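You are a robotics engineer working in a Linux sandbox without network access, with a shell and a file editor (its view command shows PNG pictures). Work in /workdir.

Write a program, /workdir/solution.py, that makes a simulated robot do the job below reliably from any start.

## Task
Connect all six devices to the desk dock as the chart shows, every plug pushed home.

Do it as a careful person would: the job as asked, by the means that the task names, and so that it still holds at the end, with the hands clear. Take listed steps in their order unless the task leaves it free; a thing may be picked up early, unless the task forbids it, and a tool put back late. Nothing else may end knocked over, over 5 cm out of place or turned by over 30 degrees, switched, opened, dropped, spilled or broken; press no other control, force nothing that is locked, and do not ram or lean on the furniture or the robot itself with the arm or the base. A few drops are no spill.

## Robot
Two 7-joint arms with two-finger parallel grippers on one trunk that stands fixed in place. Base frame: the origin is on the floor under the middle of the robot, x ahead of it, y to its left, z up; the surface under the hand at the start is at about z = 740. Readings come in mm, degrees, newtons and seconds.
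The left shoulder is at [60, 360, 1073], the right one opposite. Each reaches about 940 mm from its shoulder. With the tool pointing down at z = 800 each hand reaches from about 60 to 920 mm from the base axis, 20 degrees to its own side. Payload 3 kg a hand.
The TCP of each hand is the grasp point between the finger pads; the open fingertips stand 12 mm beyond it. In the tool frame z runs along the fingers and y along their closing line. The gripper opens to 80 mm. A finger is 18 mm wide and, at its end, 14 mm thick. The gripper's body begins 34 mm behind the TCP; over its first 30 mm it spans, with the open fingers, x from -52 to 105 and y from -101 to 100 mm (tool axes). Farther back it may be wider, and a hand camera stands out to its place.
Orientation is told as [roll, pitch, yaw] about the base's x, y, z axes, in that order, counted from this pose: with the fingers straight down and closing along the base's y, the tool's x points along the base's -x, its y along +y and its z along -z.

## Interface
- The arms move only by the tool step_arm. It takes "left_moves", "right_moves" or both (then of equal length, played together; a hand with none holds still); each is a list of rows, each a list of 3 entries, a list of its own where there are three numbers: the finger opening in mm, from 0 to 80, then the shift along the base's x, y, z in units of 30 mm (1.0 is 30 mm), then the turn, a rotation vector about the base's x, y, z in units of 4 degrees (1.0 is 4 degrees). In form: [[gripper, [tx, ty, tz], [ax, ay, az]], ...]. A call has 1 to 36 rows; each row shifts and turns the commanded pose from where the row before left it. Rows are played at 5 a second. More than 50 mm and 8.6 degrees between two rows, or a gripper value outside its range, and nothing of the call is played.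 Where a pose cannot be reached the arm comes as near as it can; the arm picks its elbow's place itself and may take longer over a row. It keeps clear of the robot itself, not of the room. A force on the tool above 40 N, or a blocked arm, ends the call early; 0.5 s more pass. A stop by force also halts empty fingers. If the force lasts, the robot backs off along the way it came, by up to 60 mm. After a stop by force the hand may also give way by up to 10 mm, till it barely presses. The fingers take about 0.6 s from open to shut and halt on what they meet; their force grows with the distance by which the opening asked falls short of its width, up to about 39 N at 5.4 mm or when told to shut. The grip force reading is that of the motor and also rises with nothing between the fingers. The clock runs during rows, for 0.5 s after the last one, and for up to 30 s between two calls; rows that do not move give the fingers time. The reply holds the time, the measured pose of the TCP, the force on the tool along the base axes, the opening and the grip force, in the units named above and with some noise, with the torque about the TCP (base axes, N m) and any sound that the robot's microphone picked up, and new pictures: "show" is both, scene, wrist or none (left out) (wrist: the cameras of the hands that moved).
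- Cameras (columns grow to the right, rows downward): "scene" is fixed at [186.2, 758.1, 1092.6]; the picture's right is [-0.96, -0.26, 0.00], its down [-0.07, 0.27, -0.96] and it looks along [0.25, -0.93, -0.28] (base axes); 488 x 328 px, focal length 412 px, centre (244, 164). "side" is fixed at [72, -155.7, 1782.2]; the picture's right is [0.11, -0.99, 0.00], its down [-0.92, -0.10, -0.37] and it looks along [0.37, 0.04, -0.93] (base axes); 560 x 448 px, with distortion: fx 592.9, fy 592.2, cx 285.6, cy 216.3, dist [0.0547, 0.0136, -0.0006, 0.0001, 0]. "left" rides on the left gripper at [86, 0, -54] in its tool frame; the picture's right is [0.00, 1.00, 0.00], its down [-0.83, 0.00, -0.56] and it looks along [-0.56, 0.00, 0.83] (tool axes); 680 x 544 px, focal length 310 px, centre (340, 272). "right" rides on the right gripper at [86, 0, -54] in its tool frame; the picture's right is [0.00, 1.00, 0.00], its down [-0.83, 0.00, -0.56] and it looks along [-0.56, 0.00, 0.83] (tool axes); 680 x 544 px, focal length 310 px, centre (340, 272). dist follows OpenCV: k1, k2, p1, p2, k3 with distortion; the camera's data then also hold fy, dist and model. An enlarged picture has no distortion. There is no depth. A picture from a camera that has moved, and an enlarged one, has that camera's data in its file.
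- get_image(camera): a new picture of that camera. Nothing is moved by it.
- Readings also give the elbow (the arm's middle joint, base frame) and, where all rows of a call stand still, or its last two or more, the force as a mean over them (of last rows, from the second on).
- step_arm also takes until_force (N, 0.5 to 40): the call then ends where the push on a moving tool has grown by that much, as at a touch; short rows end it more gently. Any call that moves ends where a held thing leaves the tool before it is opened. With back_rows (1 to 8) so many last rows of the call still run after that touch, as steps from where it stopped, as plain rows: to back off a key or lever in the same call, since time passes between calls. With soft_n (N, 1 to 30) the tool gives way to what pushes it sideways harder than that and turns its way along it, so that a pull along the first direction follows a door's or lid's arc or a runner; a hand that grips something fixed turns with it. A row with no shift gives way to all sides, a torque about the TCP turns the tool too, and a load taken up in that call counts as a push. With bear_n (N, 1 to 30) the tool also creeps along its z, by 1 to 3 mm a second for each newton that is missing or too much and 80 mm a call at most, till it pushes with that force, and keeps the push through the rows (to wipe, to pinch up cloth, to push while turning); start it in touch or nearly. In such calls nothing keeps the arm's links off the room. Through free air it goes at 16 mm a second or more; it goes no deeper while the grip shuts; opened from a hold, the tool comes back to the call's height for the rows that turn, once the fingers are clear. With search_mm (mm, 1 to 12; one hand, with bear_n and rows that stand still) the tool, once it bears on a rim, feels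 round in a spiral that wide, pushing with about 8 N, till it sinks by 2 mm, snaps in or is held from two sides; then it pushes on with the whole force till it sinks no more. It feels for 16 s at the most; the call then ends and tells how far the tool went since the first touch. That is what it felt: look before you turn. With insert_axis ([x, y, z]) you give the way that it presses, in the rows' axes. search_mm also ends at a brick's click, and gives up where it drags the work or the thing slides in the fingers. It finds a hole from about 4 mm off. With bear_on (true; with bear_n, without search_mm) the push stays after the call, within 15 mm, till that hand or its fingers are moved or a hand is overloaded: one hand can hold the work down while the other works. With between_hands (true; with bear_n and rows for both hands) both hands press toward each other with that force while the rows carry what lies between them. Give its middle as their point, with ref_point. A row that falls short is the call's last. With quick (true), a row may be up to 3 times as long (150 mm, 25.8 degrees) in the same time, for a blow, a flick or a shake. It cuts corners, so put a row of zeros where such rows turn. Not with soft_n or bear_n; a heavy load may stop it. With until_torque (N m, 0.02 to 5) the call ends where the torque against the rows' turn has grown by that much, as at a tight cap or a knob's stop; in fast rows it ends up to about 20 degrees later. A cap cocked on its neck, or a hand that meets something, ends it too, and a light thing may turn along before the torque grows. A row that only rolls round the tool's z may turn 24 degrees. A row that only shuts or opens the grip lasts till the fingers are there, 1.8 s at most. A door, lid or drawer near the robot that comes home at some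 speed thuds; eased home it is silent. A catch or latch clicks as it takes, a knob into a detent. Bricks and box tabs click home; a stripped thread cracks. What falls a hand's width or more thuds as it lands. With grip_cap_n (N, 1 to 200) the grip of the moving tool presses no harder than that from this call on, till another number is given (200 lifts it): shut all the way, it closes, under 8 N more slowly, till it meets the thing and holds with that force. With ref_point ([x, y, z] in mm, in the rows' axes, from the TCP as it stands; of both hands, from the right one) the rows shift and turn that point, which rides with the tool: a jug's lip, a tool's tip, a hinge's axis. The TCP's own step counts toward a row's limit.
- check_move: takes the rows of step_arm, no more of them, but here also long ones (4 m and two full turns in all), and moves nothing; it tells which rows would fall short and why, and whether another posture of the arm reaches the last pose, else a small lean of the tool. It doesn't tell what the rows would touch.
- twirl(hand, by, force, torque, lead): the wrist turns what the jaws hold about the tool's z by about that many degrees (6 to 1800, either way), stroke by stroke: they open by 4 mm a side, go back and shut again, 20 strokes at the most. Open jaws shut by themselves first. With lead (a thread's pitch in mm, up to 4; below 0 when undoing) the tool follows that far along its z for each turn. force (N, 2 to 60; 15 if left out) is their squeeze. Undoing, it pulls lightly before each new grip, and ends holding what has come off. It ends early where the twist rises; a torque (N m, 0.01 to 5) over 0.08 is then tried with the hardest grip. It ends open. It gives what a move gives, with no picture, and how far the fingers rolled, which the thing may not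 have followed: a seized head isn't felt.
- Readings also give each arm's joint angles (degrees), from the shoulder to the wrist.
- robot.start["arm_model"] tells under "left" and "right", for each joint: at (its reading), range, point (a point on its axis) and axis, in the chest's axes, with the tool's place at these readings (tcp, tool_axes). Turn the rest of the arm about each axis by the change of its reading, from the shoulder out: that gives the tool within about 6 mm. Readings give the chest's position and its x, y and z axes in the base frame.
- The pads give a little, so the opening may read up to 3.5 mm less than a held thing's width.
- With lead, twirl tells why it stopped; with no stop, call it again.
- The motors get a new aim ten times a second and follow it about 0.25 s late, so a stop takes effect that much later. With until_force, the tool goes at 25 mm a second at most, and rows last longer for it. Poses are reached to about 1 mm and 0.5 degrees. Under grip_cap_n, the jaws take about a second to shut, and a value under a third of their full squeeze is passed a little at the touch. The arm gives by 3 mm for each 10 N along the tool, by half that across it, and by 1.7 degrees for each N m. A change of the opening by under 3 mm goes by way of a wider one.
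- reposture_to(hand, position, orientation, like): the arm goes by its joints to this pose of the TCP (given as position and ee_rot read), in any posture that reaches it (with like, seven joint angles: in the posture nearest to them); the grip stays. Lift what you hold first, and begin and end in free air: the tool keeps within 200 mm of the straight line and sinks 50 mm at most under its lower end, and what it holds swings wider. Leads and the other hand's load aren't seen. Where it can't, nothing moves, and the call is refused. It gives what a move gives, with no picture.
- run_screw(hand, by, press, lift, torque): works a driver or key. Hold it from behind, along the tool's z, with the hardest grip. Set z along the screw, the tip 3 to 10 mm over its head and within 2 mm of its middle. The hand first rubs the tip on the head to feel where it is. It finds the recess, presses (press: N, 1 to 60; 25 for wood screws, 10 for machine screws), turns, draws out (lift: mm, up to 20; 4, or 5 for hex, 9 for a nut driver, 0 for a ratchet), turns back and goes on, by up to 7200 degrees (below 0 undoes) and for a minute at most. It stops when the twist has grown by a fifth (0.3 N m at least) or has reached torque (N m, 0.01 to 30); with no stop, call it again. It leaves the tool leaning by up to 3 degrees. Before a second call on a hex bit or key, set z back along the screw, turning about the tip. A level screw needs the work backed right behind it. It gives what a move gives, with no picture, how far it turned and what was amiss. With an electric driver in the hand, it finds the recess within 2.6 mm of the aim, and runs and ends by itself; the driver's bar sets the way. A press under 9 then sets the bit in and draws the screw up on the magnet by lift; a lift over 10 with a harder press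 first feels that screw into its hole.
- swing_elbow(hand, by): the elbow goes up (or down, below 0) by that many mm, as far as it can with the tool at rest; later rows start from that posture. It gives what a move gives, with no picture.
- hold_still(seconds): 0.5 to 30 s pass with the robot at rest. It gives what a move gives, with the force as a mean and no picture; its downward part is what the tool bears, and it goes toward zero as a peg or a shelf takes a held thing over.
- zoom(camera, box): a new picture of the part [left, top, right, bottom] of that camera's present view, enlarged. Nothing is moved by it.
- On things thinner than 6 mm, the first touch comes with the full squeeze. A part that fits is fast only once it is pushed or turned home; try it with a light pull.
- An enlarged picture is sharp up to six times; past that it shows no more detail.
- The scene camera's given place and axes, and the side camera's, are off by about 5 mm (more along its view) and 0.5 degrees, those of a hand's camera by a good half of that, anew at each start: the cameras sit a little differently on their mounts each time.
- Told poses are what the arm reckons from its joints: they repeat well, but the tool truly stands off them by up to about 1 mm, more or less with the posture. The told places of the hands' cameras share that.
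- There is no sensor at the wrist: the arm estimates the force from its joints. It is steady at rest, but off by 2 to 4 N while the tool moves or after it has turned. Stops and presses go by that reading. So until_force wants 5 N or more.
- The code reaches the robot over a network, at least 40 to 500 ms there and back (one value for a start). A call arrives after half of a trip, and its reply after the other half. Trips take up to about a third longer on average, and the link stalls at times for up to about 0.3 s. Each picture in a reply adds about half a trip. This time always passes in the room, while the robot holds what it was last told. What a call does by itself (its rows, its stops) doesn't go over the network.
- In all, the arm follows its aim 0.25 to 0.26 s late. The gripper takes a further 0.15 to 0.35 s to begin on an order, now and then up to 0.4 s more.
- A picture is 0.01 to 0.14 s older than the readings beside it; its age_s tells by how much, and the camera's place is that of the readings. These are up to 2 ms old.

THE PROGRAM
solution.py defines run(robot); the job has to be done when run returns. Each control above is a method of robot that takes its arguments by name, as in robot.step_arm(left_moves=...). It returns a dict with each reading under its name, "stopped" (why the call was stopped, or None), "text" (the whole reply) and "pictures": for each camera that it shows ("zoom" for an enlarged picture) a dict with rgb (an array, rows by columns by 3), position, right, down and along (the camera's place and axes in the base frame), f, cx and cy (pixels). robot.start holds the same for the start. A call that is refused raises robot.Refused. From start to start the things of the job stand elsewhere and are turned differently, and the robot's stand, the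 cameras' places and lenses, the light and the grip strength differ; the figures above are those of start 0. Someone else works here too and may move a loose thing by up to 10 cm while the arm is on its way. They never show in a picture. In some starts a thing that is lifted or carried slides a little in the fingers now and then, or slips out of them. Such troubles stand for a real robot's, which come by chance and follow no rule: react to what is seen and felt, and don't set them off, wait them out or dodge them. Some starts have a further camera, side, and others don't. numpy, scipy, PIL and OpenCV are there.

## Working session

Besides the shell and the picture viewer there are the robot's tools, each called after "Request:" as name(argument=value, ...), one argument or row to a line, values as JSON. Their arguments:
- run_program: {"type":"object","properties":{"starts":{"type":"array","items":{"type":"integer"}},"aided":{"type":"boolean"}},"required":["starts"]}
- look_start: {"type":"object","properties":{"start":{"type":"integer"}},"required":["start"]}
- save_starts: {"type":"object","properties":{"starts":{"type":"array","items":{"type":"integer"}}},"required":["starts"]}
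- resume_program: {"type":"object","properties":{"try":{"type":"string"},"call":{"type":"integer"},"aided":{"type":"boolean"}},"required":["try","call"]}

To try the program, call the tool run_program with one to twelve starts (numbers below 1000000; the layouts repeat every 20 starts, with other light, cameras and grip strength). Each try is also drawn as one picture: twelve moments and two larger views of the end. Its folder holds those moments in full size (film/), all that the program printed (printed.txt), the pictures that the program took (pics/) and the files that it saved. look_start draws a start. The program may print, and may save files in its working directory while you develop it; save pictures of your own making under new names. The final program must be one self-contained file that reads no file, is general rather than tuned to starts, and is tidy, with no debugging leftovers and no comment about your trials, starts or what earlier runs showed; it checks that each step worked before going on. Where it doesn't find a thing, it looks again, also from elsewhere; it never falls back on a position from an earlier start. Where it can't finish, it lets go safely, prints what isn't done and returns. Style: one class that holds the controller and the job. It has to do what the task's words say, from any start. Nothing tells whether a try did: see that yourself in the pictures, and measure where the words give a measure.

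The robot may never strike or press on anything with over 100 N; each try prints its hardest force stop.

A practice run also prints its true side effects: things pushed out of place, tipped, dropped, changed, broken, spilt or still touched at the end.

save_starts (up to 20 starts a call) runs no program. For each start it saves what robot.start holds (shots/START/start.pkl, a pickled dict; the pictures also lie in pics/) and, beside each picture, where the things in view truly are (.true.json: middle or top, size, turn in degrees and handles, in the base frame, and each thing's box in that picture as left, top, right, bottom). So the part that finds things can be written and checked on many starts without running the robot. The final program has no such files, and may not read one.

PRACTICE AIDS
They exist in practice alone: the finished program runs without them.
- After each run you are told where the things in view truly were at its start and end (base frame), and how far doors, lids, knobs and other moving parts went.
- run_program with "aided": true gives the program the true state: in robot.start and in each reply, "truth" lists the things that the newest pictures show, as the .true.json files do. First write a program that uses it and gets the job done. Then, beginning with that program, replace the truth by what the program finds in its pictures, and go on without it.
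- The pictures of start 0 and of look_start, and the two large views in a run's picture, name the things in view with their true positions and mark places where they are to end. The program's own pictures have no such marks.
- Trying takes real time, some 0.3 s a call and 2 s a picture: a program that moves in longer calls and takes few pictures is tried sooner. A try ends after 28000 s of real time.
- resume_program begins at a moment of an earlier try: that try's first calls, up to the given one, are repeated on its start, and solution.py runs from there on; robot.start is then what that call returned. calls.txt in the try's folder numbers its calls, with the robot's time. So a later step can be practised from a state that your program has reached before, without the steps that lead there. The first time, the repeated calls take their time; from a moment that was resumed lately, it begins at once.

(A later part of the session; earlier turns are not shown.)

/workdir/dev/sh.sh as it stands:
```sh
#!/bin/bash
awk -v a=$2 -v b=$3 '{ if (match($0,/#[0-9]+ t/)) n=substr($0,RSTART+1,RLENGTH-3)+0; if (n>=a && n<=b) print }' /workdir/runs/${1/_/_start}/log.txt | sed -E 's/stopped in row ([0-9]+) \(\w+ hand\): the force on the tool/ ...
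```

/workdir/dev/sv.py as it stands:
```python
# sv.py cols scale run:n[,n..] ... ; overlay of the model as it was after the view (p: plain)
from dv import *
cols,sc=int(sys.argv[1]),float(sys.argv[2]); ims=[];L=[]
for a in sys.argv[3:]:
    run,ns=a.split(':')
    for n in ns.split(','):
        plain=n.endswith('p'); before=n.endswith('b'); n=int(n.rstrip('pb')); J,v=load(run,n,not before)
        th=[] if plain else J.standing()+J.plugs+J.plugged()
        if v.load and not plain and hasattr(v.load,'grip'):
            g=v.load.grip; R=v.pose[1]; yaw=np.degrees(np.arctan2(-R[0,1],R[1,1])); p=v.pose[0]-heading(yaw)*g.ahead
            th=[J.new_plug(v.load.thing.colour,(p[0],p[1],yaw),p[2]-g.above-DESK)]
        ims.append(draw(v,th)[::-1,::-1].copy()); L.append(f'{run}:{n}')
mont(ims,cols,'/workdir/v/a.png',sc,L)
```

```bash
cd /workdir/dev; sed -n 381,760p p2.py
```

```text
        for pose in self.trace(view, plug):
            apart = np.linalg.norm(plug.pose[:2] - pose[:2])
            repeats = sum(np.linalg.norm(pose[:2] - place) < 14 for place in self.drawn_at)
            for yaw in np.clip(pose[2] * np.array([1, .5, 0]), -40, 40):
                grasp, jaws = stance(spot(pose, 0, 0, 12), 0, yaw), (*pose[:2], yaw)
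                if abs(yaw - pose[2]) > 35 or self.clearance([grasp, moved(grasp, 20 * UP)], 20, cloud).min() < 1.5:
                    continue
                effort = abs(apart - 53) / 3 + abs(yaw - pose[2]) / 10 + 25 * repeats
                effort += 400 * crowding(lone, jaws, -11, 12, -10, 11) + 100 * crowding(lone, jaws, -14, 19, -30, 31)
                effort += 300 * (crowding(bare, jaws, -10, 13, -26, -7) + crowding(bare, jaws, -10, 13, 8, 27))
                for turn, way in itertools.product(range(-60, 61, 20), (45, 70)):
                    drawn = stance(grasp[0] + 2 * UP - way * heading(turn), 0)
                    towed = Thing(colour=plug.colour, pose=plug.pose * [1, 1, .3] - min(1, 60 / apart) * way * heading(turn))
                    cost = effort + way / 10 + min([abs(towed.pose[1] - lane) for lane in lanes], default=0) / 6
                    cost += max(335 - drawn[0][0], 0) + 200 * crowding(lone, towed.pose, -38, 16, -22, 23)
                    if best is None or cost < best[0]:
                        cost += self.awkwardness(towed, 20, cloud) / 4
                    if (best is None or cost < best[0]) and self.clearance(along([grasp, drawn]), 4, cloud).min() > 1:
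                        best = cost, grasp, drawn, towed.pose
        if best is None:
            raise RuntimeError(f'the {plug.colour} lead is out of reach of the fingers')
        self.note('DRAW', plug.colour, plug.pose, round(best[0]), best[1][0], best[2][0], best[3])  #D
        return best[1:]

    def awkwardness(self, plug, margin, cloud):
        """What speaks against a plug lying there: the loops of other leads, and lack of room to grip it."""
        usual = holding(Thing(lean=14, ahead=-20, above=15.5), plug.pose, 0)
        room = self.clearance([usual], LEADS[plug.colour].width + 10, cloud)[0]
        return 6 * sum(self.intrusion(colour, plug, margin) for colour in LEADS) + 60 * max(6 - room, 0)

    def draw_out(self, hand, view, plug):
        """Draws a plug over the desk by its lead."""
        self.missed.discard(plug.colour)
        grasp, drawn, towed = self.plan_draw(view, plug)
        self.drawn_at.append(grasp[0][:2])
        self.opening[hand] = 20.
        self.travel(hand, moved(grasp, 34 * UP), plug)
        self.reach(hand, moved(grasp, 26 * UP), within=1.)
        if self.move(hand, moved(grasp, 8 * UP), pace=4., until_force=9):
            self.move(hand, moved(grasp, -3 * UP), pace=1.5, until_force=5)
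        else:
            self.suspect_near()
        if self.pose(hand)[0][2] > grasp[0][2] + 2.5:
            self.shift(hand, 30 * UP, pace=15.)
            raise RuntimeError(f'the fingers do not get down to the desk beside the {plug.colour} lead')
        # Fully shut fingers would squeeze the lead out.
        self.set_fingers(hand, 2.5)
        self.move(hand, drawn, pace=5., until_force=10)
        self.let_go(hand, 16, 30)
        plug.pose = towed

    def plug_for(self, port):
        """Of a lead's loose plugs, the one at the port's end of it."""
        outward = -port.side if port.device is self.dock else port.side
        return max(self.loose(port.colour), key=lambda plug: plug.pose[1] * outward)

    def sight_plug(self, hand, plug, port):
        """Looks at a plug from close by until it lies where the camera was aimed, and in the open; gives it as seen."""
        draws = 0
        for _ in range(7):
            self.take_over(HANDS[hand])
            grip = self.plan_grip(plug, port)
            self.opening[hand], lean = 44., grip.lean if grip else 10
            place = spot(plug.pose, -BODY / 2, 0, 0)
            self.travel(hand, self.vantage(place, np.clip(plug.pose[2], -45, 45), lean, 100, 125 - 1.5 * lean))
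            view = self.look(hand)
            self.scan([view], np.array([place[0] - 90, min(place[0] + 130, self.rail), place[1] - 140, place[1] + 140]), .42)
            seen = list(self.plugs)
            self.search_plugs(hand, plug.colour)
            if not self.loose(plug.colour):
                break
            old = plug.pose
            plug = self.plug_for(port) if port else min(self.loose(plug.colour), key=lambda p: np.abs(p.pose - old)[:2].sum())
            self.note('sighted', plug.colour, old, '->', plug.pose, round(plug.quality, 2))  #D
            if any(plug is other for other in seen) and np.linalg.norm(plug.pose[:2] - old[:2]) < 35:
                awkward = plug.colour in self.missed or self.covered(view, plug) or not self.plan_grip(plug, None)
                if not awkward or draws == 2:
                    return plug
                draws += 1
                self.attempt(self.draw_out, hand, view, plug)
        raise RuntimeError(f'the {plug.colour} plug is not to be seen')

    def seek_plug(self, hand, port):
        self.search_plugs(hand, port.colour)
        if not self.loose(port.colour):
            raise RuntimeError(f'no loose {port.colour} plug is to be seen')
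        return self.sight_plug(hand, self.plug_for(port), port)

    def grasp(self, hand, plug, grip):
        """Closes the fingers on a plug, and notes in the grip how it sits in them."""
        grasp = holding(grip, plug.pose, plug.axis)
        self.note('pick', plug.colour, grip)  #D
        self.opening[hand] = grip.opening
        self.travel(hand, moved(grasp, 22 * UP), plug)
        self.reach(hand, moved(grasp, 14 * UP), within=.8)
        if not self.move(hand, grasp, pace=3., until_force=9):
            self.shift(hand, .7 * UP)
        for second in (False, True):
            if second:
                # A cable may lie beside the plug: close above it.
                self.set_fingers(hand, grip.opening)
                self.move(hand, moved(grasp, 4.2 * UP))
            ahead, _, above = local(self.pose(hand)[0], plug.pose) - plug.axis * UP
            if above > grip.above + 6:
                break
            self.set_fingers(hand, 0)
            self.note('gripped', round(self.width(hand) - grip.width, 1), 'ahead', round(ahead, 1), 'high', round(above - grip.above, 1), self.state[hand + '_wrist_force'])  #D
            if abs(self.width(hand) - grip.width + .8) < 1.5:
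                grip.ahead, grip.above = ahead, above
                self.plugs = [other for other in self.plugs if other is not plug]
                self.load[hand] = self.as_load(plug, holding(grip, plug.pose, plug.axis))
                self.load[hand].grip = grip
                return
        self.missed.add(plug.colour)
        self.let_go(hand, grip.opening, 35)
        raise RuntimeError(f'the fingers did not close on the {plug.colour} plug alone')

    def pick(self, hand, plug, grip, alone=True):
        """Grips and lifts a plug, after drawing it from under a cable that lies across its front.
        If it has to come alone and another lead comes with it, it is put back."""
        self.grasp(hand, plug, grip)
        start, cloud = self.pose(hand), self.obstacles()
        draped = np.abs(local(self.cables, plug.pose)[:, :2] - [4, 0]) < [plug.lead.tip + 4, plug.lead.width / 2 + 10]
        self.note('draped', draped.all(1).sum())  #D
        for back in (32, 24, 16) if draped.all(1).sum() > 12 else ():
            drawn = moved(start, 5 * UP - back * heading(plug.pose[2]))
            if drawn[0][0] > 335 and self.clearance(along([start, drawn]), grip.width, cloud, self.load[hand]).min() > .5:
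                self.move(hand, drawn, pace=6., until_force=12)
                break
        low = self.pose(hand)
        self.shift(hand, (start[0][2] + PORT_HEIGHT + 18 - plug.axis - low[0][2]) * UP, pace=12.)
        self.check_hold(hand)
        if alone and grip.lean < 25 and self.entangled(self.look(hand, self.pose(hand)[0], 3)):
            self.move(hand, low, pace=4., until_force=9)
            self.let_go(hand, grip.opening, 35)
            self.plugs.append(self.new_plug(plug.colour, plug.pose + (low[0] - start[0]) * [1, 1, 0]))
            self.missed.add(plug.colour)
            raise RuntimeError(f'another lead came along with the {plug.colour} plug')

    def check_hold(self, hand):
        load = self.load[hand]
        if self.width(hand) < load.grip.width - 4:
            self.let_go(hand, load.grip.width + 5, 35)
            raise RuntimeError(f'the {load.thing.colour} plug slipped out of the fingers')

    def lay_down(self, hand, limit):
        """Lays the held plug on a free spot nearby, with its front short of that x."""
        self.check_hold(hand)
        load = self.load[hand]
        plug, grip = load.thing, load.grip
        x, y = self.pose(hand)[0][:2]
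        cloud, best = self.obstacles(), None
        for front, across in itertools.product(np.arange(limit, min(limit, 370) - 1, -15), range(-96, 97, 8)):
            plug.pose = pose = np.array([front, y + across, 0.])
            cables = np.abs(local(self.cables, pose)[:, :2] + [BODY / 2, 0]) < [BODY / 2 + 8, plug.lead.width / 2 + 18]
            cost = np.hypot(front + grip.ahead - x, across) + min(cables.all(1).sum(), 60)
            if best is None or cost < best[0]:
                cost += self.awkwardness(plug, 32, cloud)
            if best is None or cost < best[0]:
                cost += 60 * max(6 - self.clearance([holding(grip, pose, plug.axis)], grip.width + 10, cloud, load)[0], 0)
            if best is None or cost < best[0]:
                best = cost, pose
        plug = self.new_plug(plug.colour, best[1])
        down = holding(grip, plug.pose, plug.axis)
        self.note('lay down', plug.colour, best)  #D
        self.travel(hand, moved(down, 35 * UP))
        self.reach(hand, moved(down, 14 * UP))
        self.move(hand, down, pace=2.5, until_force=7)
        self.let_go(hand, grip.width + 10, 35)
        self.plugs.append(plug)

    def clear_away(self, hand, plug, limit):
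        """Moves a plug that lies in the way, or where it can't be gripped well, to a free spot."""
        plug = self.sight_plug(hand, plug, None)
        grip = self.plan_grip(plug, None)
        if not grip:
            raise RuntimeError(f'the {plug.colour} plug is out of reach of the fingers')
        self.pick(hand, plug, grip)
        self.lay_down(hand, limit)

    # ------------------------------------------------------------------ plugging in

    def in_the_way(self, port):
        return [plug for plug in self.plugs if self.intrusion(port.colour, plug, 20)]

    def connect(self, port):
        if not port.device.seated:
            self.seat(port.device)
        if not port.device.seated:
            raise RuntimeError(f'no room to push the {port.device.name} against the rail')
        hand = self.take_over(port.side)
        plug = self.seek_plug(hand, port)
        for other in self.in_the_way(port):
            self.note('WAY', other.colour, other.pose, round(self.intrusion(port.colour, other, 20)))  #D
            self.attempt(self.clear_away, hand, other, self.rail - 112)
            plug = self.seek_plug(hand, port)
        if not self.plan_grip(plug, port):
            self.clear_away(hand, plug, self.rail - 150)
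            plug = self.seek_plug(hand, port)
        grip = self.plan_grip(plug, port)
        if not grip:
            raise RuntimeError(f'no room for the fingers at the {port.colour} plug')
        self.pick(hand, plug, grip, port.tries < 4)
        self.line_up(hand, port)
        self.push_home(hand, port)
        if not port.firm:
            self.inspect(port, doubtful=True)

    def line_up(self, hand, port):
        """Sights the port over the held plug, and brings the tip before it."""
        grip, tip, device = self.load[hand].grip, LEADS[port.colour].tip, port.device

        def aim(gap, rise=0.):
            return holding(grip, self.port_pose(port), PORT_HEIGHT + rise, tip + gap)
        self.travel(hand, aim(30, 18))
        self.reach(hand, aim(30, -7 - max(grip.lean - 14, 0) / 3))
        self.check_hold(hand)
        view = self.look(hand, spot(self.port_pose(port), 0, 0, PORT_HEIGHT), 4)
        (side, up), quality = self.find_port(view, port, 8)
        self.note('port', port.colour, device.name, round(side, 1), round(up, 1), round(quality, 2))  #D
        clear = quality > (.8 if port.tries < 3 else .6)
        if clear and abs(up - .5) > 3 and port.tries < 4:
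            # The arm reckons its height wrongly, or the device has moved; the next sighting tells which.
            self.height_error[hand] = np.clip(self.height_error[hand] - up, -5, 5)
            clear = False
        if not clear:
            device.seated = False
            raise RuntimeError(f'the {port.colour} port of the {device.name} is not where it was')
        device.pose[1] += side
        self.reach(hand, aim(15), aim(5), pace=10., within=.7)
        self.check_hold(hand)

    def push_home(self, hand, port):
        """Pushes the held plug in and lets go of it; it is firm if it was heard to click."""
        lead, device = LEADS[port.colour], port.device
        home, way = holding(self.load[hand].grip, self.port_pose(port), PORT_HEIGHT), heading(device.pose[2])
        self.move(hand, moved(home, 5 * way), pace=2.5, until_force=24)
        searched = False
        for step in range(10):
            short = (home[0] - self.pose(hand)[0]) @ way
            port.firm = 'snap' in str(self.state.get('heard'))
            port.filled = port.filled or port.firm or short < lead.tip - 3
            self.note('INSERT', port.colour, device.name, 'snap', port.firm, 'short', (home[0] - self.pose(hand)[0]).round(1), self.state[hand + '_wrist_force'], bool(self.state['stopped']), self.state.get('heard'))  #D
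            slipped, hard = self.width(hand) < lead.width - 4, way @ self.state[hand + '_wrist_force'] < -26
            if port.firm or slipped or hard or step == 9 or (searched and not port.filled):
                break
            if port.filled:
                self.shift(hand, 2.5 * way)
            else:
                self.shift(hand, 0, bear_n=20, search_mm=5, insert_axis=way.tolist())
                searched = True
        device.seated = device.seated and port.filled and short > -9
        if not port.filled:
            self.shift(hand, -25 * way, pace=8.)
            raise RuntimeError(f'the {port.colour} plug does not enter the port of the {device.name}')
        self.let_go(hand, lead.width + 5, 35)

    def inspect(self, port, doubtful=False):
        """Tells whether all is well at a filled port. An empty port is noted; a plug that is in doubt,
        or is seen to stand out, is gripped again and pushed until it holds."""
        for again in (False, True):
            if again:
                self.locate(port.device)
            hand, home = self.take_over(port.side), self.port_pose(port)
            self.opening[hand] = 44.
            self.travel(hand, self.vantage(spot(home, -BODY / 2, 0, 0), 0, 14, 110, 135))
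            view, plug = self.look(hand), self.new_plug(port.colour, home, PORT_HEIGHT)
            self.fit_plug([view], plug, self.standing(), (3.5, 2.5, 1.5, 1))
            ahead, side, _ = local(spot(plug.pose, 0, 0, 0), home)
            seen = plug.quality > .33 and abs(side) < 7 and -plug.lead.tip - 2 < ahead < 12
            empty = self.find_port(view, port, 8)[1] > .82
            self.note('inspect', port.colour, port.device.name, empty, port.firm, round(ahead, 1), round(side, 1), round(plug.pose[2] - home[2]), round(plug.quality, 2))  #D
            if seen and not empty and (-6 if port.firm else -2.2) < ahead < 8:
                port.firm = not doubtful
                if port.firm:
                    return True
                break
        else:
            if empty and not seen:
                port.filled = port.firm = False
                return False
            if port.firm and not (seen and ahead < 0):
                return True
        if seen:
            port.device.pose[1] += side
        plug.pose = np.r_[spot(self.port_pose(port), ahead if seen else 0, 0, 0)[:2], home[2]]
        grip = self.plan_grip(plug, port)
        if grip:
            self.grasp(hand, plug, grip)
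            self.push_home(hand, port)
            port.firm = True
        return False

    # ------------------------------------------------------------------ the job

    def attempt(self, step, *things):
        """Runs a step and gives its result; if it fails, says why, frees the hands and looks at what they met."""
        try:
            return step(*things)
        except (RuntimeError, self.robot.Refused) as trouble:
            print(f'{self.state["time"]:.0f} s: {trouble}')
            self.note('TROUBLE', trouble)  #D
            self.troubles += 1
        for hand in HANDS:
            try:
                if self.load[hand]:
                    self.lay_down(hand, self.rail - 150)
            except (RuntimeError, self.robot.Refused):
                if self.load[hand]:
                    self.shift(hand, (DESK + 17 - self.pose(hand)[0][2]) * UP, pace=4., until_force=7)
                    self.let_go(hand, self.width(hand) + 10, 40)
        suspects, self.suspects = self.suspects, []
        for device in suspects:
            with suppress(RuntimeError, self.robot.Refused):
                self.locate(device)

    def drawback(self, port):
        """What speaks against doing this port next. A lead goes into the dock first, inner leads before the
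        outer ones that loop round them, and no lead should come to lie on another's plug."""
        early = port.device is not self.dock and len(self.open_ports(port.colour)) > 1
        inner = sum(encloses(port.colour, colour) for colour in LEADS if self.open_ports(colour))
        idle = not self.tucked('left' if port.side > 0 else 'right')
        return 50 * port.tries + 140 * (early + inner) + 10 * idle + 15 * len(self.in_the_way(port))

    def seat_all(self):
        """Seats the dock, then side by side the devices, the foremost first."""
        others = sorted(self.standing(self.dock), key=lambda d: d.pose[0] if d.pose[0] < self.rail else 0)
        left = [device for device in others if device.pose[1] > self.middle]
        right = [device for device in others if device.pose[1] <= self.middle]
        for device in [self.dock] + 2 * left + 2 * right:
            if not device.seated:
                self.attempt(self.seat, device)

    def to_do(self):
        return [port for port in self.ports
                if not port.filled and port.tries < MOST_TRIES and self.troubles < MOST_TROUBLES]

    def connect_all(self):
        if self.to_do():
            self.seat_all()
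        while self.to_do():
            port = min(self.to_do(), key=self.drawback)
            self.note('NEXT', port.colour, port.device.name, *[f'{p.colour[:3]}{self.drawback(p):.0f}' for p in self.to_do()])  #D
            port.tries += 1
            self.attempt(self.connect, port)

    def inspect_all(self):
        """Looks at every plug that is in, the working hand's first; tells whether all of them are home."""
        first = 1 if self.tucked('left') else -1
        filled = [port for port in self.ports if port.filled]
        filled.sort(key=lambda port: (-first * port.side, -first * self.port_pose(port)[1]))
        return all([self.attempt(self.inspect, port) for port in filled])

    def work(self):
        for _ in range(2):
            if self.rail is None:
                self.attempt(self.survey)
        for _ in range(4 if self.rail else 0):
            self.connect_all()
            if self.troubles >= MOST_TROUBLES or self.inspect_all():
                break
        for hand in HANDS:
            self.attempt(self.park, hand)
        for port in self.ports:
            if not port.filled:
                print(f'Not done: the {port.colour} plug in the {port.device.name}.')
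            elif not port.firm:
                print(f'Not made sure of: that the {port.colour} plug is home in the {port.device.name}.')


def run(robot):
    DockJob(robot).work()
```

```bash
cd /workdir/dev; sed -n 312,368p p1.py; bash sh.sh 029_125 60 95 260
```

```text
    # ------------------------------------------------------------------ pictures

    def look(self, hand, target=None, zoom=1):
        """A picture from the hand's camera, enlarged about target if asked, with its place put right."""
        if target is None:
            picture = self.call('get_image', camera=hand)['pictures'][hand]
        else:
            position, axes = self.pose(hand)
            x, y, z = (target - position) @ axes - CAMERA
            middle = np.array([340, 272]) + 310 * np.array([y, -.827 * x - .563 * z]) / (.827 * z - .563 * x)
            size = np.array([5, 4]) * round(136 / zoom)
            corner = np.clip(middle - size / 2, 0, [680, 544] - size).astype(int)
            box = [*corner.tolist(), *(corner + size).tolist()]
            picture = self.call('zoom', camera=hand, box=box)['pictures']['zoom']
        u, _, v = np.linalg.svd(np.array([picture[k] for k in ('right', 'down', 'along')], float))
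        view = Thing(hand=hand, rgb=picture['rgb'], eye=picture['position'] + self.height_error[hand] * UP, axes=u @ v,
                     f=picture['f'], centre=np.array([picture['cx'], picture['cy']]), pose=self.pose(hand),
                     opening=self.state[hand + '_gripper_width'], load=self.load[hand])
        return self.develop(view)

    def develop(self, view):
        hand, (tcp, axes) = view.hand, view.pose
        tones = np.log(cv2.GaussianBlur(view.rgb.astype(np.float32), (0, 0), .6) + 4) @ TONE.T
        if hand not in self.mount:
            self.mount[hand] = self.mount_error(view, tones[..., 0])
        sight = (tcp - view.eye) / np.linalg.norm(tcp - view.eye)
        view.eye = view.eye + axes @ self.mount[hand][:3]
        view.axes = view.axes @ Rotation.from_rotvec(sight * self.mount[hand][3], degrees=True).as_matrix().T
        if hand not in self.grey:
            spots = np.array([on_finger(FINGER_GREY, side, view.opening) for side in (-1, 1)])
            self.grey[hand] = np.median(sample(tones, project(view, tcp + spots @ axes.T)), (0, 1))
        view.tones = tones - self.grey[hand]
        view.clear, view.shares = np.ones(tones.shape[:2], np.float32), None
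        parts = [on_finger(part, side, view.opening) for part in FINGER for side in (-1, 1)]
        for part in parts + [np.maximum(PALM[0], [-99, -999, -60])] + ([view.load.corners] if view.load else []):
            hull = cv2.convexHull(project(view, tcp + part @ axes.T).round().astype(np.int32))
            cv2.fillConvexPoly(view.clear, hull, 0)
        view.clear = cv2.erode(view.clear, np.ones((7, 7), np.uint8))
        return view

    @staticmethod
    def mount_error(view, brightness):
        """How the camera sits off its told place (shift, roll), from the edges of the finger pads."""
        tcp, axes = view.pose
        points, inward = [], []
        for side, (a, b) in itertools.product((-1, 1), PAD_EDGES):
            line = tcp + on_finger(np.vstack([np.linspace(a, b, 10)[1:-1], PAD_MIDDLE]), side, view.opening) @ axes.T
            pixels = project(view, line)
            normal = (pixels[-2] - pixels[0])[::-1] * [1, -1]
            points.append(line[:-1])
            inward += [normal * np.sign(normal @ (pixels[-1] - pixels[0])) / np.linalg.norm(normal)] * 8
        points, inward = np.vstack(points), np.array(inward)
        swing = np.radians(np.cross((tcp - view.eye) / np.linalg.norm(tcp - view.eye), points - tcp))
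        weights, error = np.tile(np.repeat([1, 1, .5, .5], 8), 2), np.zeros(4)
        for gap, steps, reach, rounds in ((3., (1.5, 1.5, 1.5, 0), 7, 1), (1., (.4, .4, .4, .2), 2, 4)):
            soft = cv2.GaussianBlur(brightness, (0, 0), gap * .6)
#61 t125.0 r n2 p[764.5, -428.6, 839.5] r[0.2, -11.8, -23.0] F[-0.9, -0.3, -0.6] w80.0  
#62 t127.8 r n10 p[764.8, -429.0, 797.2] r[0.1, -11.8, -23.0] F[-0.6, -0.4, 0.5] w80.0  
#63 t129.3 r n2 p[765.0, -428.5, 797.3] r[-0.3, -12.1, -22.8] F[0.0, 1.2, 1.1] w73.9  
route [[765.0, -429.0, 927.0], [559.0, -449.0, 927.0]] 73.9
#64 t136.1 r n30 p[557.8, -449.2, 818.5] r[0.2, -11.8, 0.0] F[0.9, 0.2, -4.1] w73.9  
#65 t139.4 r n13 p[559.5, -449.1, 797.6] r[0.1, -11.9, 0.0] F[-0.9, -0.1, -3.4] w73.9 STOP13 
#66 t140.9 r n2 p[559.5, -449.2, 797.6] r[0.1, -11.9, 0.0] F[-0.3, 0.0, -0.2] w80.0  
#67 t142.7 r n5 p[548.8, -449.2, 845.9] r[0.1, -11.9, 0.0] F[0.2, -0.2, -0.6] w80.0  
travel right [[438.0, -449.0, 893.0]] lean 6 lack -1.5 ends [13. 30.]
#68 t144.5 r n4 p[438.2, -448.9, 893.7] r[0.2, -6.1, -0.1] F[-0.5, 0.0, -1.4] w80.0  
VIEW 17 #69 cpu 29
confirm projector [ 517.  -449.2    0. ] -> [ 518.6 -449.4   -0.2] 0.78
push plans projector 597.0 [[0.0, 0.0], [597.0, 14.0], [597.0, 32.0], [597.0, 43.0]]
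travel right [[493.0, -449.0, 783.0]] lean 14 lack -1.5 ends [30.  10.3]
#70 t147.2 r n4 p[492.7, -450.1, 782.5] r[0.1, -13.8, 0.1] F[0.5, -0.1, -0.2] w31.5  
#71 t150.1 r n36 p[515.3, -450.2, 784.2] r[0.1, -13.8, 0.0] F[-0.6, 0.6, -0.3] w31.5 STOP11 passed its limit at 40 N (the readings are from after the stop); the commanded pose is now the measured one ['stopped in row 11 (right hand): the force on the tool pass
#72 t152.2 r n32 p[525.4, -450.5, 784.3] r[0.1, -13.9, 0.0] F[1.7, -0.5, 0.9] w31.5 STOP6 
#73 t155.3 r n27 p[550.4, -450.8, 787.2] r[0.1, -13.9, 0.0] F[-2.6, -0.3, -0.1] w31.5 STOP12 passed its limit at 40 N (the readings are from after the stop); the commanded pose is now the measured one ['stopped in row 12 (right hand): the force on the tool pas
#74 t159.4 r n17 p[585.7, -451.4, 787.9] r[0.1, -13.3, -0.1] F[-15.0, 0.4, -0.9] w31.5  
pushed projector short -0.3 [-15.0, 0.4, -0.9] False
#75 t160.7 r n3 p[565.2, -450.8, 789.0] r[0.1, -13.9, 0.0] F[2.3, 1.1, 0.3] w31.5  
travel right [[518.0, -449.0, 893.0]] lean 6 lack -2.3 ends [14.3 30. ]
#76 t162.3 r n4 p[518.3, -449.5, 892.5] r[0.1, -5.7, 0.1] F[0.9, 0.1, 0.4] w80.0  
VIEW 18 #77 cpu 30
confirm projector [ 597.3 -449.4    0. ] -> [ 597.9 -449.8   -0.2] 0.78
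travel right [[511.0, -351.0, 869.0]] lean 6 lack -18.0 ends [30. 30.]
#78 t164.3 r n4 p[510.4, -351.0, 870.1] r[-0.1, -6.2, 0.0] F[0.9, -0.7, 0.2] w80.0  
VIEW 19 #79 cpu 30
confirm microphone [ 589.4 -351.     3.3] -> [ 587.6 -350.2    3.3] 0.73
push plans microphone 617.0 [[0.0, 0.0], [606.0, 32.0], [613.0, 43.0]]
travel right [[557.0, -350.0, 783.0]] lean 43 lack -1.5 ends [30.  11.3]
#80 t167.1 r n7 p[558.1, -350.5, 783.2] r[0.2, -42.8, -0.1] F[1.5, -0.3, 0.7] w26.0  
#81 t170.0 r n18 p[579.3, -350.3, 785.0] r[0.2, -42.8, -0.1] F[-1.4, 0.2, -0.2] w26.0 STOP11 passed its limit at 40 N (the readings are from after the stop); the commanded pose is now the measured one ['stopped in row 11 (right hand): the force on the tool pas
#82 t171.2 r n10 p[580.9, -349.6, 785.7] r[0.2, -42.8, -0.1] F[-0.3, -0.2, -0.6] w26.0 STOP3 passed its limit at 40 N (the readings are from after the stop); the commanded pose is now the measured one ['stopped in row 3 (right hand): the force on the tool pass
pushed microphone short 21.5 [-0.3, -0.2, -0.6] True
#83 t172.6 r n3 p[556.4, -350.2, 785.9] r[0.2, -42.8, -0.1] F[1.5, -0.4, -0.6] w26.0  
travel right [[480.0, -350.0, 1000.0]] lean 0 lack -5.4 ends [17.4 30. ]
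#84 t175.5 r n8 p[479.9, -350.4, 999.7] r[0.0, -0.2, -0.1] F[0.9, 0.2, -0.7] w26.0  
#85 t176.9 r n0 p[429.6, -259.7, 1020.4] r[-0.2, 0.0, -0.2] F[1.0, -1.8, 0.9] w26.0  
travel right [[517.0, -350.0, 869.0]] lean 6 lack -18.0 ends [30. 30.]
#86 t178.9 r n6 p[516.5, -350.5, 869.1] r[0.3, -5.8, 0.2] F[0.0, -0.6, -0.1] w80.0  
VIEW 20 #87 cpu 30
confirm microphone [ 595.5 -350.2    0. ] -> [ 598.7 -348.6    0. ] 0.72
push plans microphone 617.0 [[0.0, 0.0], [605.0, 32.0], [614.0, 43.0]]
travel right [[570.0, -349.0, 783.0]] lean 43 lack -1.5 ends [30.   8.5]
#88 t181.6 r n7 p[570.2, -348.4, 782.8] r[0.1, -43.4, -0.2] F[0.1, -0.7, 0.0] w25.8  
#89 t183.9 r n13 p[585.7, -349.4, 784.3] r[0.2, -43.3, -0.3] F[-1.2, 0.8, -0.7] w25.8 STOP8 passed its limit at 40 N (the readings are from after the stop); the commanded pose is now the measured one ['stopped in row 8 (right hand): the force on the tool passe
#90 t186.1 r n7 p[599.1, -348.2, 785.0] r[0.1, -43.3, -0.3] F[-3.1, -0.7, -0.1] w25.6  
pushed microphone short 3.3 [-3.1, -0.7, -0.1] False
#91 t187.4 r n3 p[575.6, -348.2, 785.2] r[0.2, -43.3, -0.3] F[2.3, -0.6, 0.4] w25.8  
travel right [[480.0, -348.0, 1000.0]] lean 0 lack -1.5 ends [ 8.2 30. ]
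#92 t190.6 r n8 p[478.7, -348.1, 1000.0] r[-0.2, -0.4, 0.1] F[1.7, 0.4, -0.8] w25.8  
#93 t191.9 r n0 p[430.1, -260.3, 1019.8] r[-0.3, 0.0, 0.0] F[2.6, -1.0, 0.5] w25.8  
travel right [[535.0, -349.0, 869.0]] lean 6 lack -18.0 ends [30. 30.]
#94 t193.9 r n6 p[534.4, -348.7, 869.9] r[0.4, -5.7, -0.1] F[-0.8, 0.4, -0.1] w79.6  
VIEW 21 #95 cpu 30
confirm microphone [ 613.7 -348.6    0. ] -> [ 616.3 -348.8    0.3] 0.72
travel right [[523.0, -238.0, 931.0]] lean 6 lack -18.0 ends [30. 30.]
```

```bash
cd /workdir/runs/029_start125; ls; cat printed.txt | head -30; grep -n "passed its limit" log.txt | cut -c1-700; sed -n 70,92p calls.txt | cut -c1-400
```

```text
calls.txt
film
film.png
log.txt
pics
printed.txt
solution.py
v000.pkl
v001.pkl
v002.pkl
v003.pkl
v004.pkl
v005.pkl
v006.pkl
v007.pkl
v008.pkl
v009.pkl
v010.pkl
v011.pkl
v012.pkl
v013.pkl
v014.pkl
v015.pkl
v016.pkl
v017.pkl
v018.pkl
v019.pkl
v020.pkl
v021.pkl
v022.pkl
v023.pkl
v024.pkl
v025.pkl
v026.pkl
v027.pkl
v028.pkl
v029.pkl
v030.pkl
v031.pkl
v032.pkl
v033.pkl
v034.pkl
v035.pkl
v036.pkl
v037.pkl
v038.pkl
v039.pkl
v040.pkl
v041.pkl
v042.pkl
v043.pkl
v044.pkl
v045.pkl
v046.pkl
v047.pkl
v048.pkl
v049.pkl
v050.pkl
v051.pkl
v052.pkl
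v053.pkl
v054.pkl
v055.pkl
v056.pkl
v057.pkl
v058.pkl
v059.pkl
v060.pkl
v061.pkl
v062.pkl
v063.pkl
v064.pkl
v065.pkl
v066.pkl
v067.pkl
v068.pkl
v069.pkl
v070.pkl
v071.pkl
473 s: the fingers did not close on the red plug alone
t 629.0 views 72 calls 356
138:    #71 t150.1 r n36 p[515.3, -450.2, 784.2] r[0.1, -13.8, 0.0] F[-0.6, 0.6, -0.3] w31.5 el[260, -244, 1304] q[-135, -34, 135, 140, 90, 21, -79] stopped in row 11 (right hand): the force on the tool passed its limit at 40 N (the readings are from after the stop); the commanded pose is now the measured one ['stopped in row 11 (right hand): the force on the tool passed its limit at 40 N (the readings are from after the stop); the commanded pose is now the m']
140:    #73 t155.3 r n27 p[550.4, -450.8, 787.2] r[0.1, -13.9, 0.0] F[-2.6, -0.3, -0.1] w31.5 el[270, -236, 1290] q[-136, -37, 134, 135, 85, 24, -73] stopped in row 12 (right hand): the force on the tool passed its limit at 40 N (the readings are from after the stop); the commanded pose is now the measured one ['stopped in row 12 (right hand): the force on the tool passed its limit at 40 N (the readings are from after the stop); the commanded pose is now the m']
155:    #81 t170.0 r n18 p[579.3, -350.3, 785.0] r[0.2, -42.8, -0.1] F[-1.4, 0.2, -0.2] w26.0 el[223, -130, 1238] q[-111, -50, 125, 134, 152, 31, -111] stopped in row 11 (right hand): the force on the tool passed its limit at 40 N (the readings are from after the stop); the commanded pose is now the measured one ['stopped in row 11 (right hand): the force on the tool passed its limit at 40 N (the readings are from after the stop); the commanded pose is now the m']
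156:    #82 t171.2 r n10 p[580.9, -349.6, 785.7] r[0.2, -42.8, -0.1] F[-0.3, -0.2, -0.6] w26.0 el[223, -130, 1238] q[-111, -51, 125, 134, 152, 31, -111] stopped in row 3 (right hand): the force on the tool passed its limit at 40 N (the readings are from after the stop); the commanded pose is now the measured one ['stopped in row 3 (right hand): the force on the tool passed its limit at 40 N (the readings are from after the stop); the commanded pose is now the me']
169:    #89 t183.9 r n13 p[585.7, -349.4, 784.3] r[0.2, -43.3, -0.3] F[-1.2, 0.8, -0.7] w25.8 el[230, -139, 1242] q[-114, -49, 126, 133, 154, 30, -114] stopped in row 8 (right hand): the force on the tool passed its limit at 40 N (the readings are from after the stop); the commanded pose is now the measured one ['stopped in row 8 (right hand): the force on the tool passed its limit at 40 N (the readings are from after the stop); the commanded pose is now the me']
473:    #254 t467.5 r n2 p[465.5, -107.4, 764.9] r[-0.4, -14.9, 3.7] F[0.7, 1.5, 1.2] w6.1 el[88, -86, 1249] q[-83, -47, 130, 136, 89, 21, -30] stopped in row 1 (right hand): the force on the tool passed its limit at 82 N (the readings are from after the stop); the commanded pose is now the measured one ['stopped in row 1 (right hand): the force on the tool passed its limit at 82 N (the readings are from after the stop); the commanded pose is now the me']
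70 147.2 s step_arm
71 150.1 s step_arm
72 152.2 s step_arm
73 155.3 s step_arm
74 159.4 s step_arm
75 160.7 s step_arm
76 162.3 s step_arm
77 162.6 s get_image
78 164.3 s step_arm
79 164.6 s get_image
80 167.1 s step_arm
81 170.0 s step_arm
82 171.2 s step_arm
83 172.6 s step_arm
84 175.5 s step_arm
85 176.9 s reposture_to
86 178.9 s step_arm
87 179.1 s get_image
88 181.6 s step_arm
89 183.9 s step_arm
90 186.1 s step_arm
91 187.4 s step_arm
92 190.6 s step_arm
```

```bash
cd /workdir/runs; for d in 02[4-9]_start*; do n=$(grep -c "passed its limit" $d/log.txt); h=$(grep -ih "hardest" $d/*.txt | head -1 | cut -c1-160); echo "$d $n $h"; done
```

```text
024_start61 1 
024_start67 2 
024_start71 0 
024_start72 0 
024_start75 2 
024_start78 1 
024_start79 0 
024_start81 0 
024_start82 0 
024_start84 0 
024_start90 0 
024_start91 0 
025_start81 8 
026_start100 0 
026_start101 0 
026_start103 2 
026_start105 1 
026_start109 1 
026_start111 1 
026_start112 1 
026_start113 1 
026_start114 1 
026_start116 0 
026_start121 1 
026_start81 0 
027_start102 0 
027_start104 2 
027_start105 4 
027_start106 1 
027_start107 0 
027_start108 0 
027_start109 11 
027_start110 0 
027_start111 1 
027_start112 1 
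027_start115 0 
027_start117 1 
029_start105 3 
029_start109 1 
029_start118 0 
029_start119 1 
029_start120 1 
029_start122 0 
029_start123 0 
029_start124 2 
029_start125 6 
029_start129 1 
029_start131 2 
029_start132 1 
```

```bash
cd /workdir/dev; bash sh.sh 029_125 244 262 230; cd ../runs; grep -h "passed its limit" 0*_start*/log.txt | grep -o "limit at [0-9]* N" | sort | uniq -c | sort -k4 -n; grep "passed its limit at \([5-9][0-9]\|[0-9][0-9][0-9]\) N" 0*_start*/log.txt | cut -c1-260
```

```text
#244 t449.5 r n3 p[542.8, -79.4, 791.1] r[-0.2, -14.2, 0.1] F[1.0, -0.3, -1.9] w19.2  
#245 t450.6 r n2 p[541.5, -80.3, 769.6] r[-0.2, -14.1, -0.4] F[0.6, 0.2, -1.0] w19.2  
#246 t452.8 r n7 p[542.2, -79.6, 756.9] r[0.3, -14.1, 0.0] F[0.3, -1.0, -1.3] w19.2  
#247 t454.3 r n2 p[542.1, -79.5, 757.0] r[0.3, -14.1, 0.0] F[0.2, -0.8, -1.4] w30.0  
#248 t455.9 r n4 p[533.7, -79.8, 791.0] r[0.3, -14.1, 0.0] F[0.6, 0.5, -1.2] w30.0  
travel right [[467.0, -111.0, 812.0]] lean 14 lack -8.8 ends [20.8 30. ]
#249 t457.7 r n3 p[467.3, -110.9, 811.6] r[0.0, -13.9, 14.1] F[-0.2, 1.0, -1.5] w44.1  
VIEW 48 #250 cpu 55
cand white [564. -77.   9.]0.57 [565. -76.  10.]0.58 [579. -73.   9.]0.43 [567. -59.  53.]0.29
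cand red [ 485. -108.    4.]0.77 [ 482. -108.    6.]0.76 [ 490. -107.    3.]0.55
sighted red [ 484.  -106.6   14. ] -> [ 484.8 -107.8    4. ] 0.77
pick red namespace(lean=14, ahead=-20, above=np.float64(9.920845775708967), width=12, opening=26)
travel right [[465.0, -109.0, 777.0]] lean 14 lack -18.0 ends [30. 30.]
#251 t462.5 r n3 p[464.5, -109.2, 777.9] r[0.0, -13.8, 4.1] F[0.0, 0.3, -0.4] w26.0  
#252 t463.7 r n2 p[465.1, -109.2, 769.1] r[0.0, -13.8, 4.1] F[0.2, 0.1, 0.9] w26.0  
#253 t465.7 r n6 p[465.1, -109.0, 756.0] r[0.0, -14.3, 4.1] F[-1.1, 0.0, -0.6] w26.0  
#254 t467.5 r n2 p[465.5, -107.4, 764.9] r[-0.4, -14.9, 3.7] F[0.7, 1.5, 1.2] w6.1 STOP1 passed its limit at 82 N (the readings are from after the stop); the commanded pose is now the measured one ['stopped in row 1 (right hand): 
gripped -5.9 ahead -19.7 high 0.6 [0.7, 1.5, 1.2]
#255 t469.0 r n2 p[465.6, -108.1, 765.2] r[-0.3, -14.9, 3.7] F[0.3, -0.3, -1.3] w26.4  
#256 t470.2 r n2 p[465.7, -108.2, 764.9] r[-0.2, -14.2, 3.9] F[0.9, 1.1, 13.7] w26.2  
#257 t471.3 r n2 p[465.7, -108.1, 764.9] r[-0.2, -14.2, 4.0] F[0.5, 1.0, 14.2] w26.2  
#258 t473.1 r n4 p[456.9, -109.4, 792.6] r[0.3, -14.1, 4.0] F[0.4, 0.4, -2.7] w26.4  
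TROUBLE the fingers did not close on the red plug alone
NEXT red dock whi155 whi295 red50 red140
travel right [[467.0, -109.0, 812.0]] lean 14 lack -16.7 ends [28.7 30. ]
#259 t475.4 r n2 p[466.7, -109.2, 812.0] r[-0.2, -14.1, 4.1] F[-0.9, 0.2, -2.3] w44.5  
VIEW 49 #260 cpu 59
cand white [563. -81.  10.]0.56 [563. -81.  11.]0.56 [573. -79.  10.]0.49
cand red [ 485. -141.  -24.]0.79 [ 484. -141.  -24.]0.78 [ 485. -141.  -24.]0.79
sighted red [ 484.8 -107.8    4. ] -> [ 485.1 -141.   -24. ] 0.79
DRAW red [ 485.1 -141.   -24. ] 51 [ 399.8 -111.9  752. ] [ 357.6 -127.3  754. ] [ 457.  -151.3   -7.2]
travel right [[400.0, -112.0, 786.0]] lean 0 lack -18.0 ends [30. 30.]
#261 t478.9 r n4 p[399.9, -111.8, 786.5] r[-0.1, 0.3, -0.1] F[1.5, -0.5, -0.8] w20.3  
#262 t480.1 r n2 p[399.8, -112.0, 777.4] r[0.0, -0.2, -0.1] F[-0.2, 0.9, -0.2] w20.3  
    232 limit at 40 N
      2 limit at 41 N
      2 limit at 43 N
      2 limit at 44 N
      3 limit at 46 N
      3 limit at 49 N
      6 limit at 55 N
      2 limit at 82 N
015_start21/log.txt:    #395 t733.1 r n2 p[517.1, -115.1, 779.2] r[-0.4, -12.6, -0.6] F[-5.9, -1.2, 2.5] w11.6 el[31, -37, 1111] q[-71, -78, 109, 130, 98, 56, -21] stopped in row 2 (right hand): the force on the tool passed its limit at 55 N (the readings are 
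015_start21/log.txt:TROUBLE the right hand was stopped: stopped in row 2 (right hand): the force on the tool passed its limit at 55 N (the readings are from after the stop); the commanded pose is now the measured one
017_start43/log.txt:    #356 t580.4 r n2 p[533.6, -430.8, 850.9] r[1.2, -13.2, -45.4] F[0.3, 1.5, -2.7] w43.7 el[195, -116, 1243] q[-102, -54, 105, 141, 80, 41, -11] stopped in row 2 (right hand): the force on the tool passed its limit at 55 N (the readings ar
017_start43/log.txt:TROUBLE the right hand was stopped: stopped in row 2 (right hand): the force on the tool passed its limit at 55 N (the readings are from after the stop); the commanded pose is now the measured one
029_start125/log.txt:    #254 t467.5 r n2 p[465.5, -107.4, 764.9] r[-0.4, -14.9, 3.7] F[0.7, 1.5, 1.2] w6.1 el[88, -86, 1249] q[-83, -47, 130, 136, 89, 21, -30] stopped in row 1 (right hand): the force on the tool passed its limit at 82 N (the readings are fro
```

```bash
cd /workdir/dev; python sv.py 2 1 029_125:48,49; sed -n 465,480p ../runs/029_start125/log.txt | cut -c1-330
```

```text
  cand white [564. -77.   9.]0.57 [565. -76.  10.]0.58 [579. -73.   9.]0.43 [567. -59.  53.]0.29
  cand red [ 485. -108.    4.]0.77 [ 482. -108.    6.]0.76 [ 490. -107.    3.]0.55
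sighted red [ 484.  -106.6   14. ] -> [ 484.8 -107.8    4. ] 0.77
pick red namespace(lean=14, ahead=-20, above=np.float64(9.920845775708967), width=12, opening=26)
travel right [[465.0, -109.0, 777.0]] lean 14 lack -18.0 ends [30. 30.]
    #251 t462.5 r n3 p[464.5, -109.2, 777.9] r[0.0, -13.8, 4.1] F[0.0, 0.3, -0.4] w26.0 el[86, -95, 1262] q[-82, -45, 128, 138, 85, 22, -28]  
    #252 t463.7 r n2 p[465.1, -109.2, 769.1] r[0.0, -13.8, 4.1] F[0.2, 0.1, 0.9] w26.0 el[89, -90, 1255] q[-83, -46, 130, 137, 87, 22, -30]  
    #253 t465.7 r n6 p[465.1, -109.0, 756.0] r[0.0, -14.3, 4.1] F[-1.1, 0.0, -0.6] w26.0 el[93, -84, 1244] q[-84, -48, 132, 135, 91, 22, -32]  
    #254 t467.5 r n2 p[465.5, -107.4, 764.9] r[-0.4, -14.9, 3.7] F[0.7, 1.5, 1.2] w6.1 el[88, -86, 1249] q[-83, -47, 130, 136, 89, 21, -30] stopped in row 1 (right hand): the force on the tool passed its limit at 82 N (the readings are from after the stop); the commanded pose is now the measured one ['stopped in row 1 (right han
gripped -5.9 ahead -19.7 high 0.6 [0.7, 1.5, 1.2]
    #255 t469.0 r n2 p[465.6, -108.1, 765.2] r[-0.3, -14.9, 3.7] F[0.3, -0.3, -1.3] w26.4 el[88, -87, 1249] q[-83, -47, 130, 136, 89, 21, -30]  
    #256 t470.2 r n2 p[465.7, -108.2, 764.9] r[-0.2, -14.2, 3.9] F[0.9, 1.1, 13.7] w26.2 el[90, -87, 1250] q[-83, -47, 130, 136, 88, 22, -30]  
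    #257 t471.3 r n2 p[465.7, -108.1, 764.9] r[-0.2, -14.2, 4.0] F[0.5, 1.0, 14.2] w26.2 el[90, -87, 1250] q[-83, -47, 130, 136, 88, 22, -30]  
    #258 t473.1 r n4 p[456.9, -109.4, 792.6] r[0.3, -14.1, 4.0] F[0.4, 0.4, -2.7] w26.4 el[75, -103, 1274] q[-78, -42, 126, 140, 84, 22, -27]  
TROUBLE the fingers did not close on the red plug alone
NEXT red dock whi155 whi295 red50 red140
```

View /workdir/v/a.png

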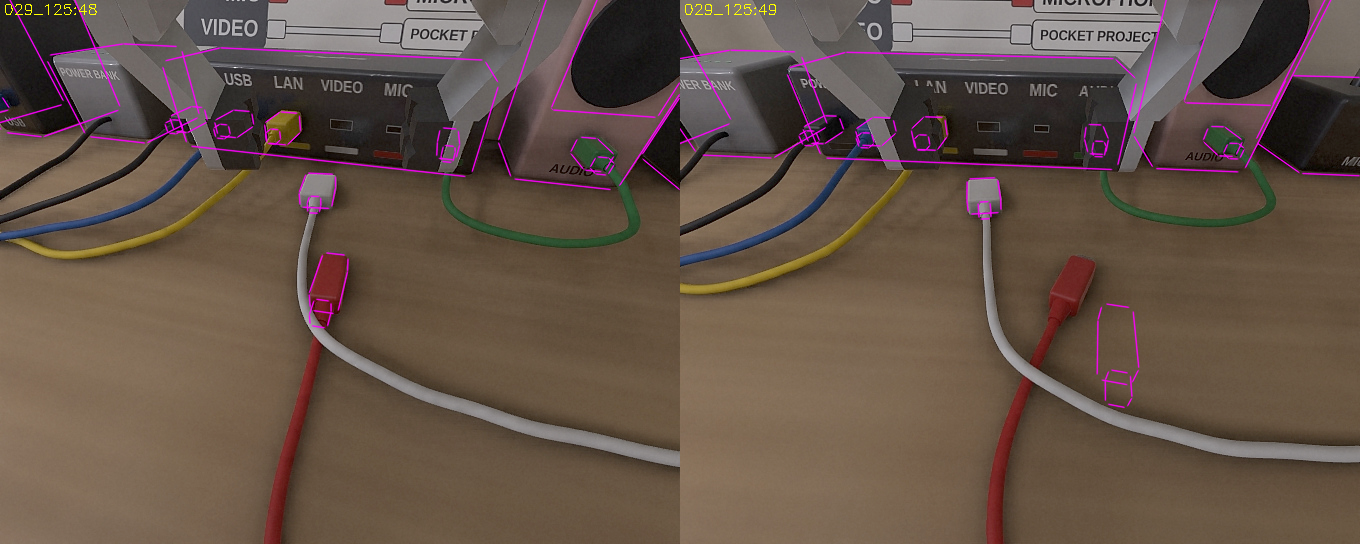

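```bash
cd /workdir/runs; python - <<'E'
import glob,re,collections
tot=0; odd=[]
for f in sorted(glob.glob('0[12][0-9]_start*/log.txt')):
    if f<'017': continue
    L=open(f).read().split('\n')
    for i,l in enumerate(L):
        if l.startswith('gripped'):
            m=re.match(r'gripped (\S+) ahead (\S+) high (\S+) (.*)',l)
            if not m: continue
            tot+=1
            d=float(m[1]); h=float(m[3])
            if abs(d+.8)>=1.5 or h>2.5:
                nxt=next((x for x in L[i+1:] if x.startswith(('gripped','INSERT','TROUBLE','lay down'))),'')
                odd.append((f[:-8],i,d,h,m[4],nxt[:90]))
print(tot,len(odd))
for o in odd: print(*o)
E
```

```text
1236 41
017_start40 391 -0.8 3.1 [1.0, 0.3, -0.1] INSERT yellow router snap True short [-0.3  0.   0. ] [-20.8, -2.3, 0.9] False snap
017_start41 643 -10.6 -0.1 [-0.3, -2.3, -1.4] gripped -9.1 ahead -24.5 high 4.5 [-2.6, -2.4, -1.0]
017_start41 647 -9.1 4.5 [-2.6, -2.4, -1.0] TROUBLE the fingers did not close on the red plug alone
017_start43 561 -7.0 -0.7 [0.4, 1.1, -0.6] gripped -4.3 ahead -41.9 high 3.8 [-0.7, -0.8, -0.9]
017_start43 565 -4.3 3.8 [-0.7, -0.8, -0.9] TROUBLE the fingers did not close on the red plug alone
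017_start43 582 -10.1 -0.1 [0.7, -0.7, -0.1] gripped -12.0 ahead -23.8 high 4.7 [0.4, -2.0, -0.8]
017_start43 586 -12.0 4.7 [0.4, -2.0, -0.8] TROUBLE the fingers did not close on the red plug alone
017_start43 607 -7.0 -0.0 [-0.6, -0.3, -1.1] gripped -4.0 ahead -44.2 high 4.2 [-0.8, -0.9, -0.4]
017_start43 611 -4.0 4.2 [-0.8, -0.9, -0.4] TROUBLE the fingers did not close on the red plug alone
017_start45 771 1.5 -0.4 [-3.9, 2.7, -0.2] gripped 1.5 ahead -23.9 high 3.6 [-4.1, 4.5, -1.4]
017_start45 775 1.5 3.6 [-4.1, 4.5, -1.4] TROUBLE the fingers did not close on the red plug alone
017_start45 806 1.2 -0.6 [-2.7, 1.8, -0.5] gripped 1.8 ahead -27.5 high 3.9 [-2.5, 2.0, -2.2]
017_start45 810 1.8 3.9 [-2.5, 2.0, -2.2] TROUBLE the fingers did not close on the red plug alone
018_start44 416 -0.6 3.3 [-0.3, -0.5, 0.7] INSERT green speaker snap True short [ 1.1  0.1 -0.2] [-19.6, 0.2, -0.1] False snap
019_start63 369 -7.0 -0.2 [-0.2, -1.0, 3.3] gripped -7.0 ahead -41.3 high 2.9 [0.1, -0.8, 1.0]
019_start63 373 -7.0 2.9 [0.1, -0.8, 1.0] TROUBLE the fingers did not close on the black plug alone
019_start70 218 -0.4 3.5 [-2.6, -5.5, 13.9] INSERT red dock snap True short [-2.5 -0.1  1. ] [-11.5, -1.1, 2.7] False snap
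020_start61 495 -0.8 2.9 [-0.2, -1.7, -0.8] INSERT blue drive snap True short [-1.6 -0.3  0.2] [-10.9, 0.6, -0.2] False snap
020_start61 611 -4.5 1.4 [1.4, 2.7, 5.0] gripped -4.7 ahead -41.7 high 2.1 [0.0, 1.9, 3.5]
020_start61 615 -4.7 2.1 [0.0, 1.9, 3.5] TROUBLE the fingers did not close on the black plug alone
020_start61 632 -0.5 3.3 [1.6, -0.3, 6.8] INSERT black dock snap True short [3.  0.2 1.1] [-21.3, 2.6, 1.8] False snap
020_start69 374 1.9 -0.1 [-0.9, -1.2, -0.6] gripped -0.4 ahead -20.3 high 4.1 [0.5, -1.4, -0.5]
020_start69 378 -0.4 4.1 [0.5, -1.4, -0.5] TROUBLE the black port of the dock is not where it was
022_start86 428 -1.0 2.9 [-0.1, 2.4, 0.3] INSERT yellow router snap True short [-0.6  0.1 -0.9] [-16.9, -5.5, 1.0] False snap
022_start91 268 -7.0 1.0 [0.8, -2.4, 4.9] gripped -7.0 ahead -42.0 high 1.7 [0.3, -1.2, 2.3]
022_start91 272 -7.0 1.7 [0.3, -1.2, 2.3] TROUBLE the fingers did not close on the blue plug alone
022_start91 673 -16.0 1.6 [-2.5, 3.4, 6.8] gripped -16.0 ahead -20.1 high 1.6 [-1.1, 3.3, 1.9]
022_start91 677 -16.0 1.6 [-1.1, 3.3, 1.9] TROUBLE the fingers did not close on the blue plug alone
022_start97 336 -0.8 2.6 [-0.6, -2.5, 1.0] INSERT yellow router snap True short [-0.5 -0.6 -0.3] [-15.7, 0.3, -1.3] False snap
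026_start105 248 -0.7 2.9 [0.5, 0.7, 0.6] INSERT blue dock snap True short [-1.4  0.3 -0.2] [-12.6, 2.6, 4.6] False snap
027_start104 448 -0.6 3.0 [0.1, 0.0, 1.5] INSERT yellow router snap True short [-0.6  0.2  0.3] [-16.5, -1.6, 0.5] False snap
027_start105 632 -20.0 5.8 [-0.9, -0.6, -0.6] gripped -20.0 ahead -20.2 high 5.2 [-1.9, -1.8, 0.8]
027_start105 636 -20.0 5.2 [-1.9, -1.8, 0.8] TROUBLE the fingers did not close on the white plug alone
027_start109 1389 -16.0 2.5 [-3.1, -1.3, 5.1] gripped -16.0 ahead -20.1 high 1.9 [-5.4, -0.9, 3.8]
027_start109 1393 -16.0 1.9 [-5.4, -0.9, 3.8] TROUBLE the fingers did not close on the yellow plug alone
027_start109 1415 -13.1 0.2 [0.6, 1.0, 1.4] gripped -16.0 ahead -19.7 high 3.4 [0.3, 0.3, 0.6]
027_start109 1419 -16.0 3.4 [0.3, 0.3, 0.6] TROUBLE the fingers did not close on the blue plug alone
027_start109 1442 -12.0 -0.1 [-1.4, 1.7, 0.3] gripped -12.0 ahead -20.2 high 3.5 [-1.2, 1.1, 0.2]
027_start109 1446 -12.0 3.5 [-1.2, 1.1, 0.2] TROUBLE the fingers did not close on the black plug alone
027_start111 495 -1.3 4.6 [-2.6, 2.1, 3.5] INSERT white dock snap False short [-1.3  0.2 -2.1] [-14.1, -1.5, 8.5] False None
029_start125 473 -5.9 0.6 [0.7, 1.5, 1.2] TROUBLE the fingers did not close on the red plug alone
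```

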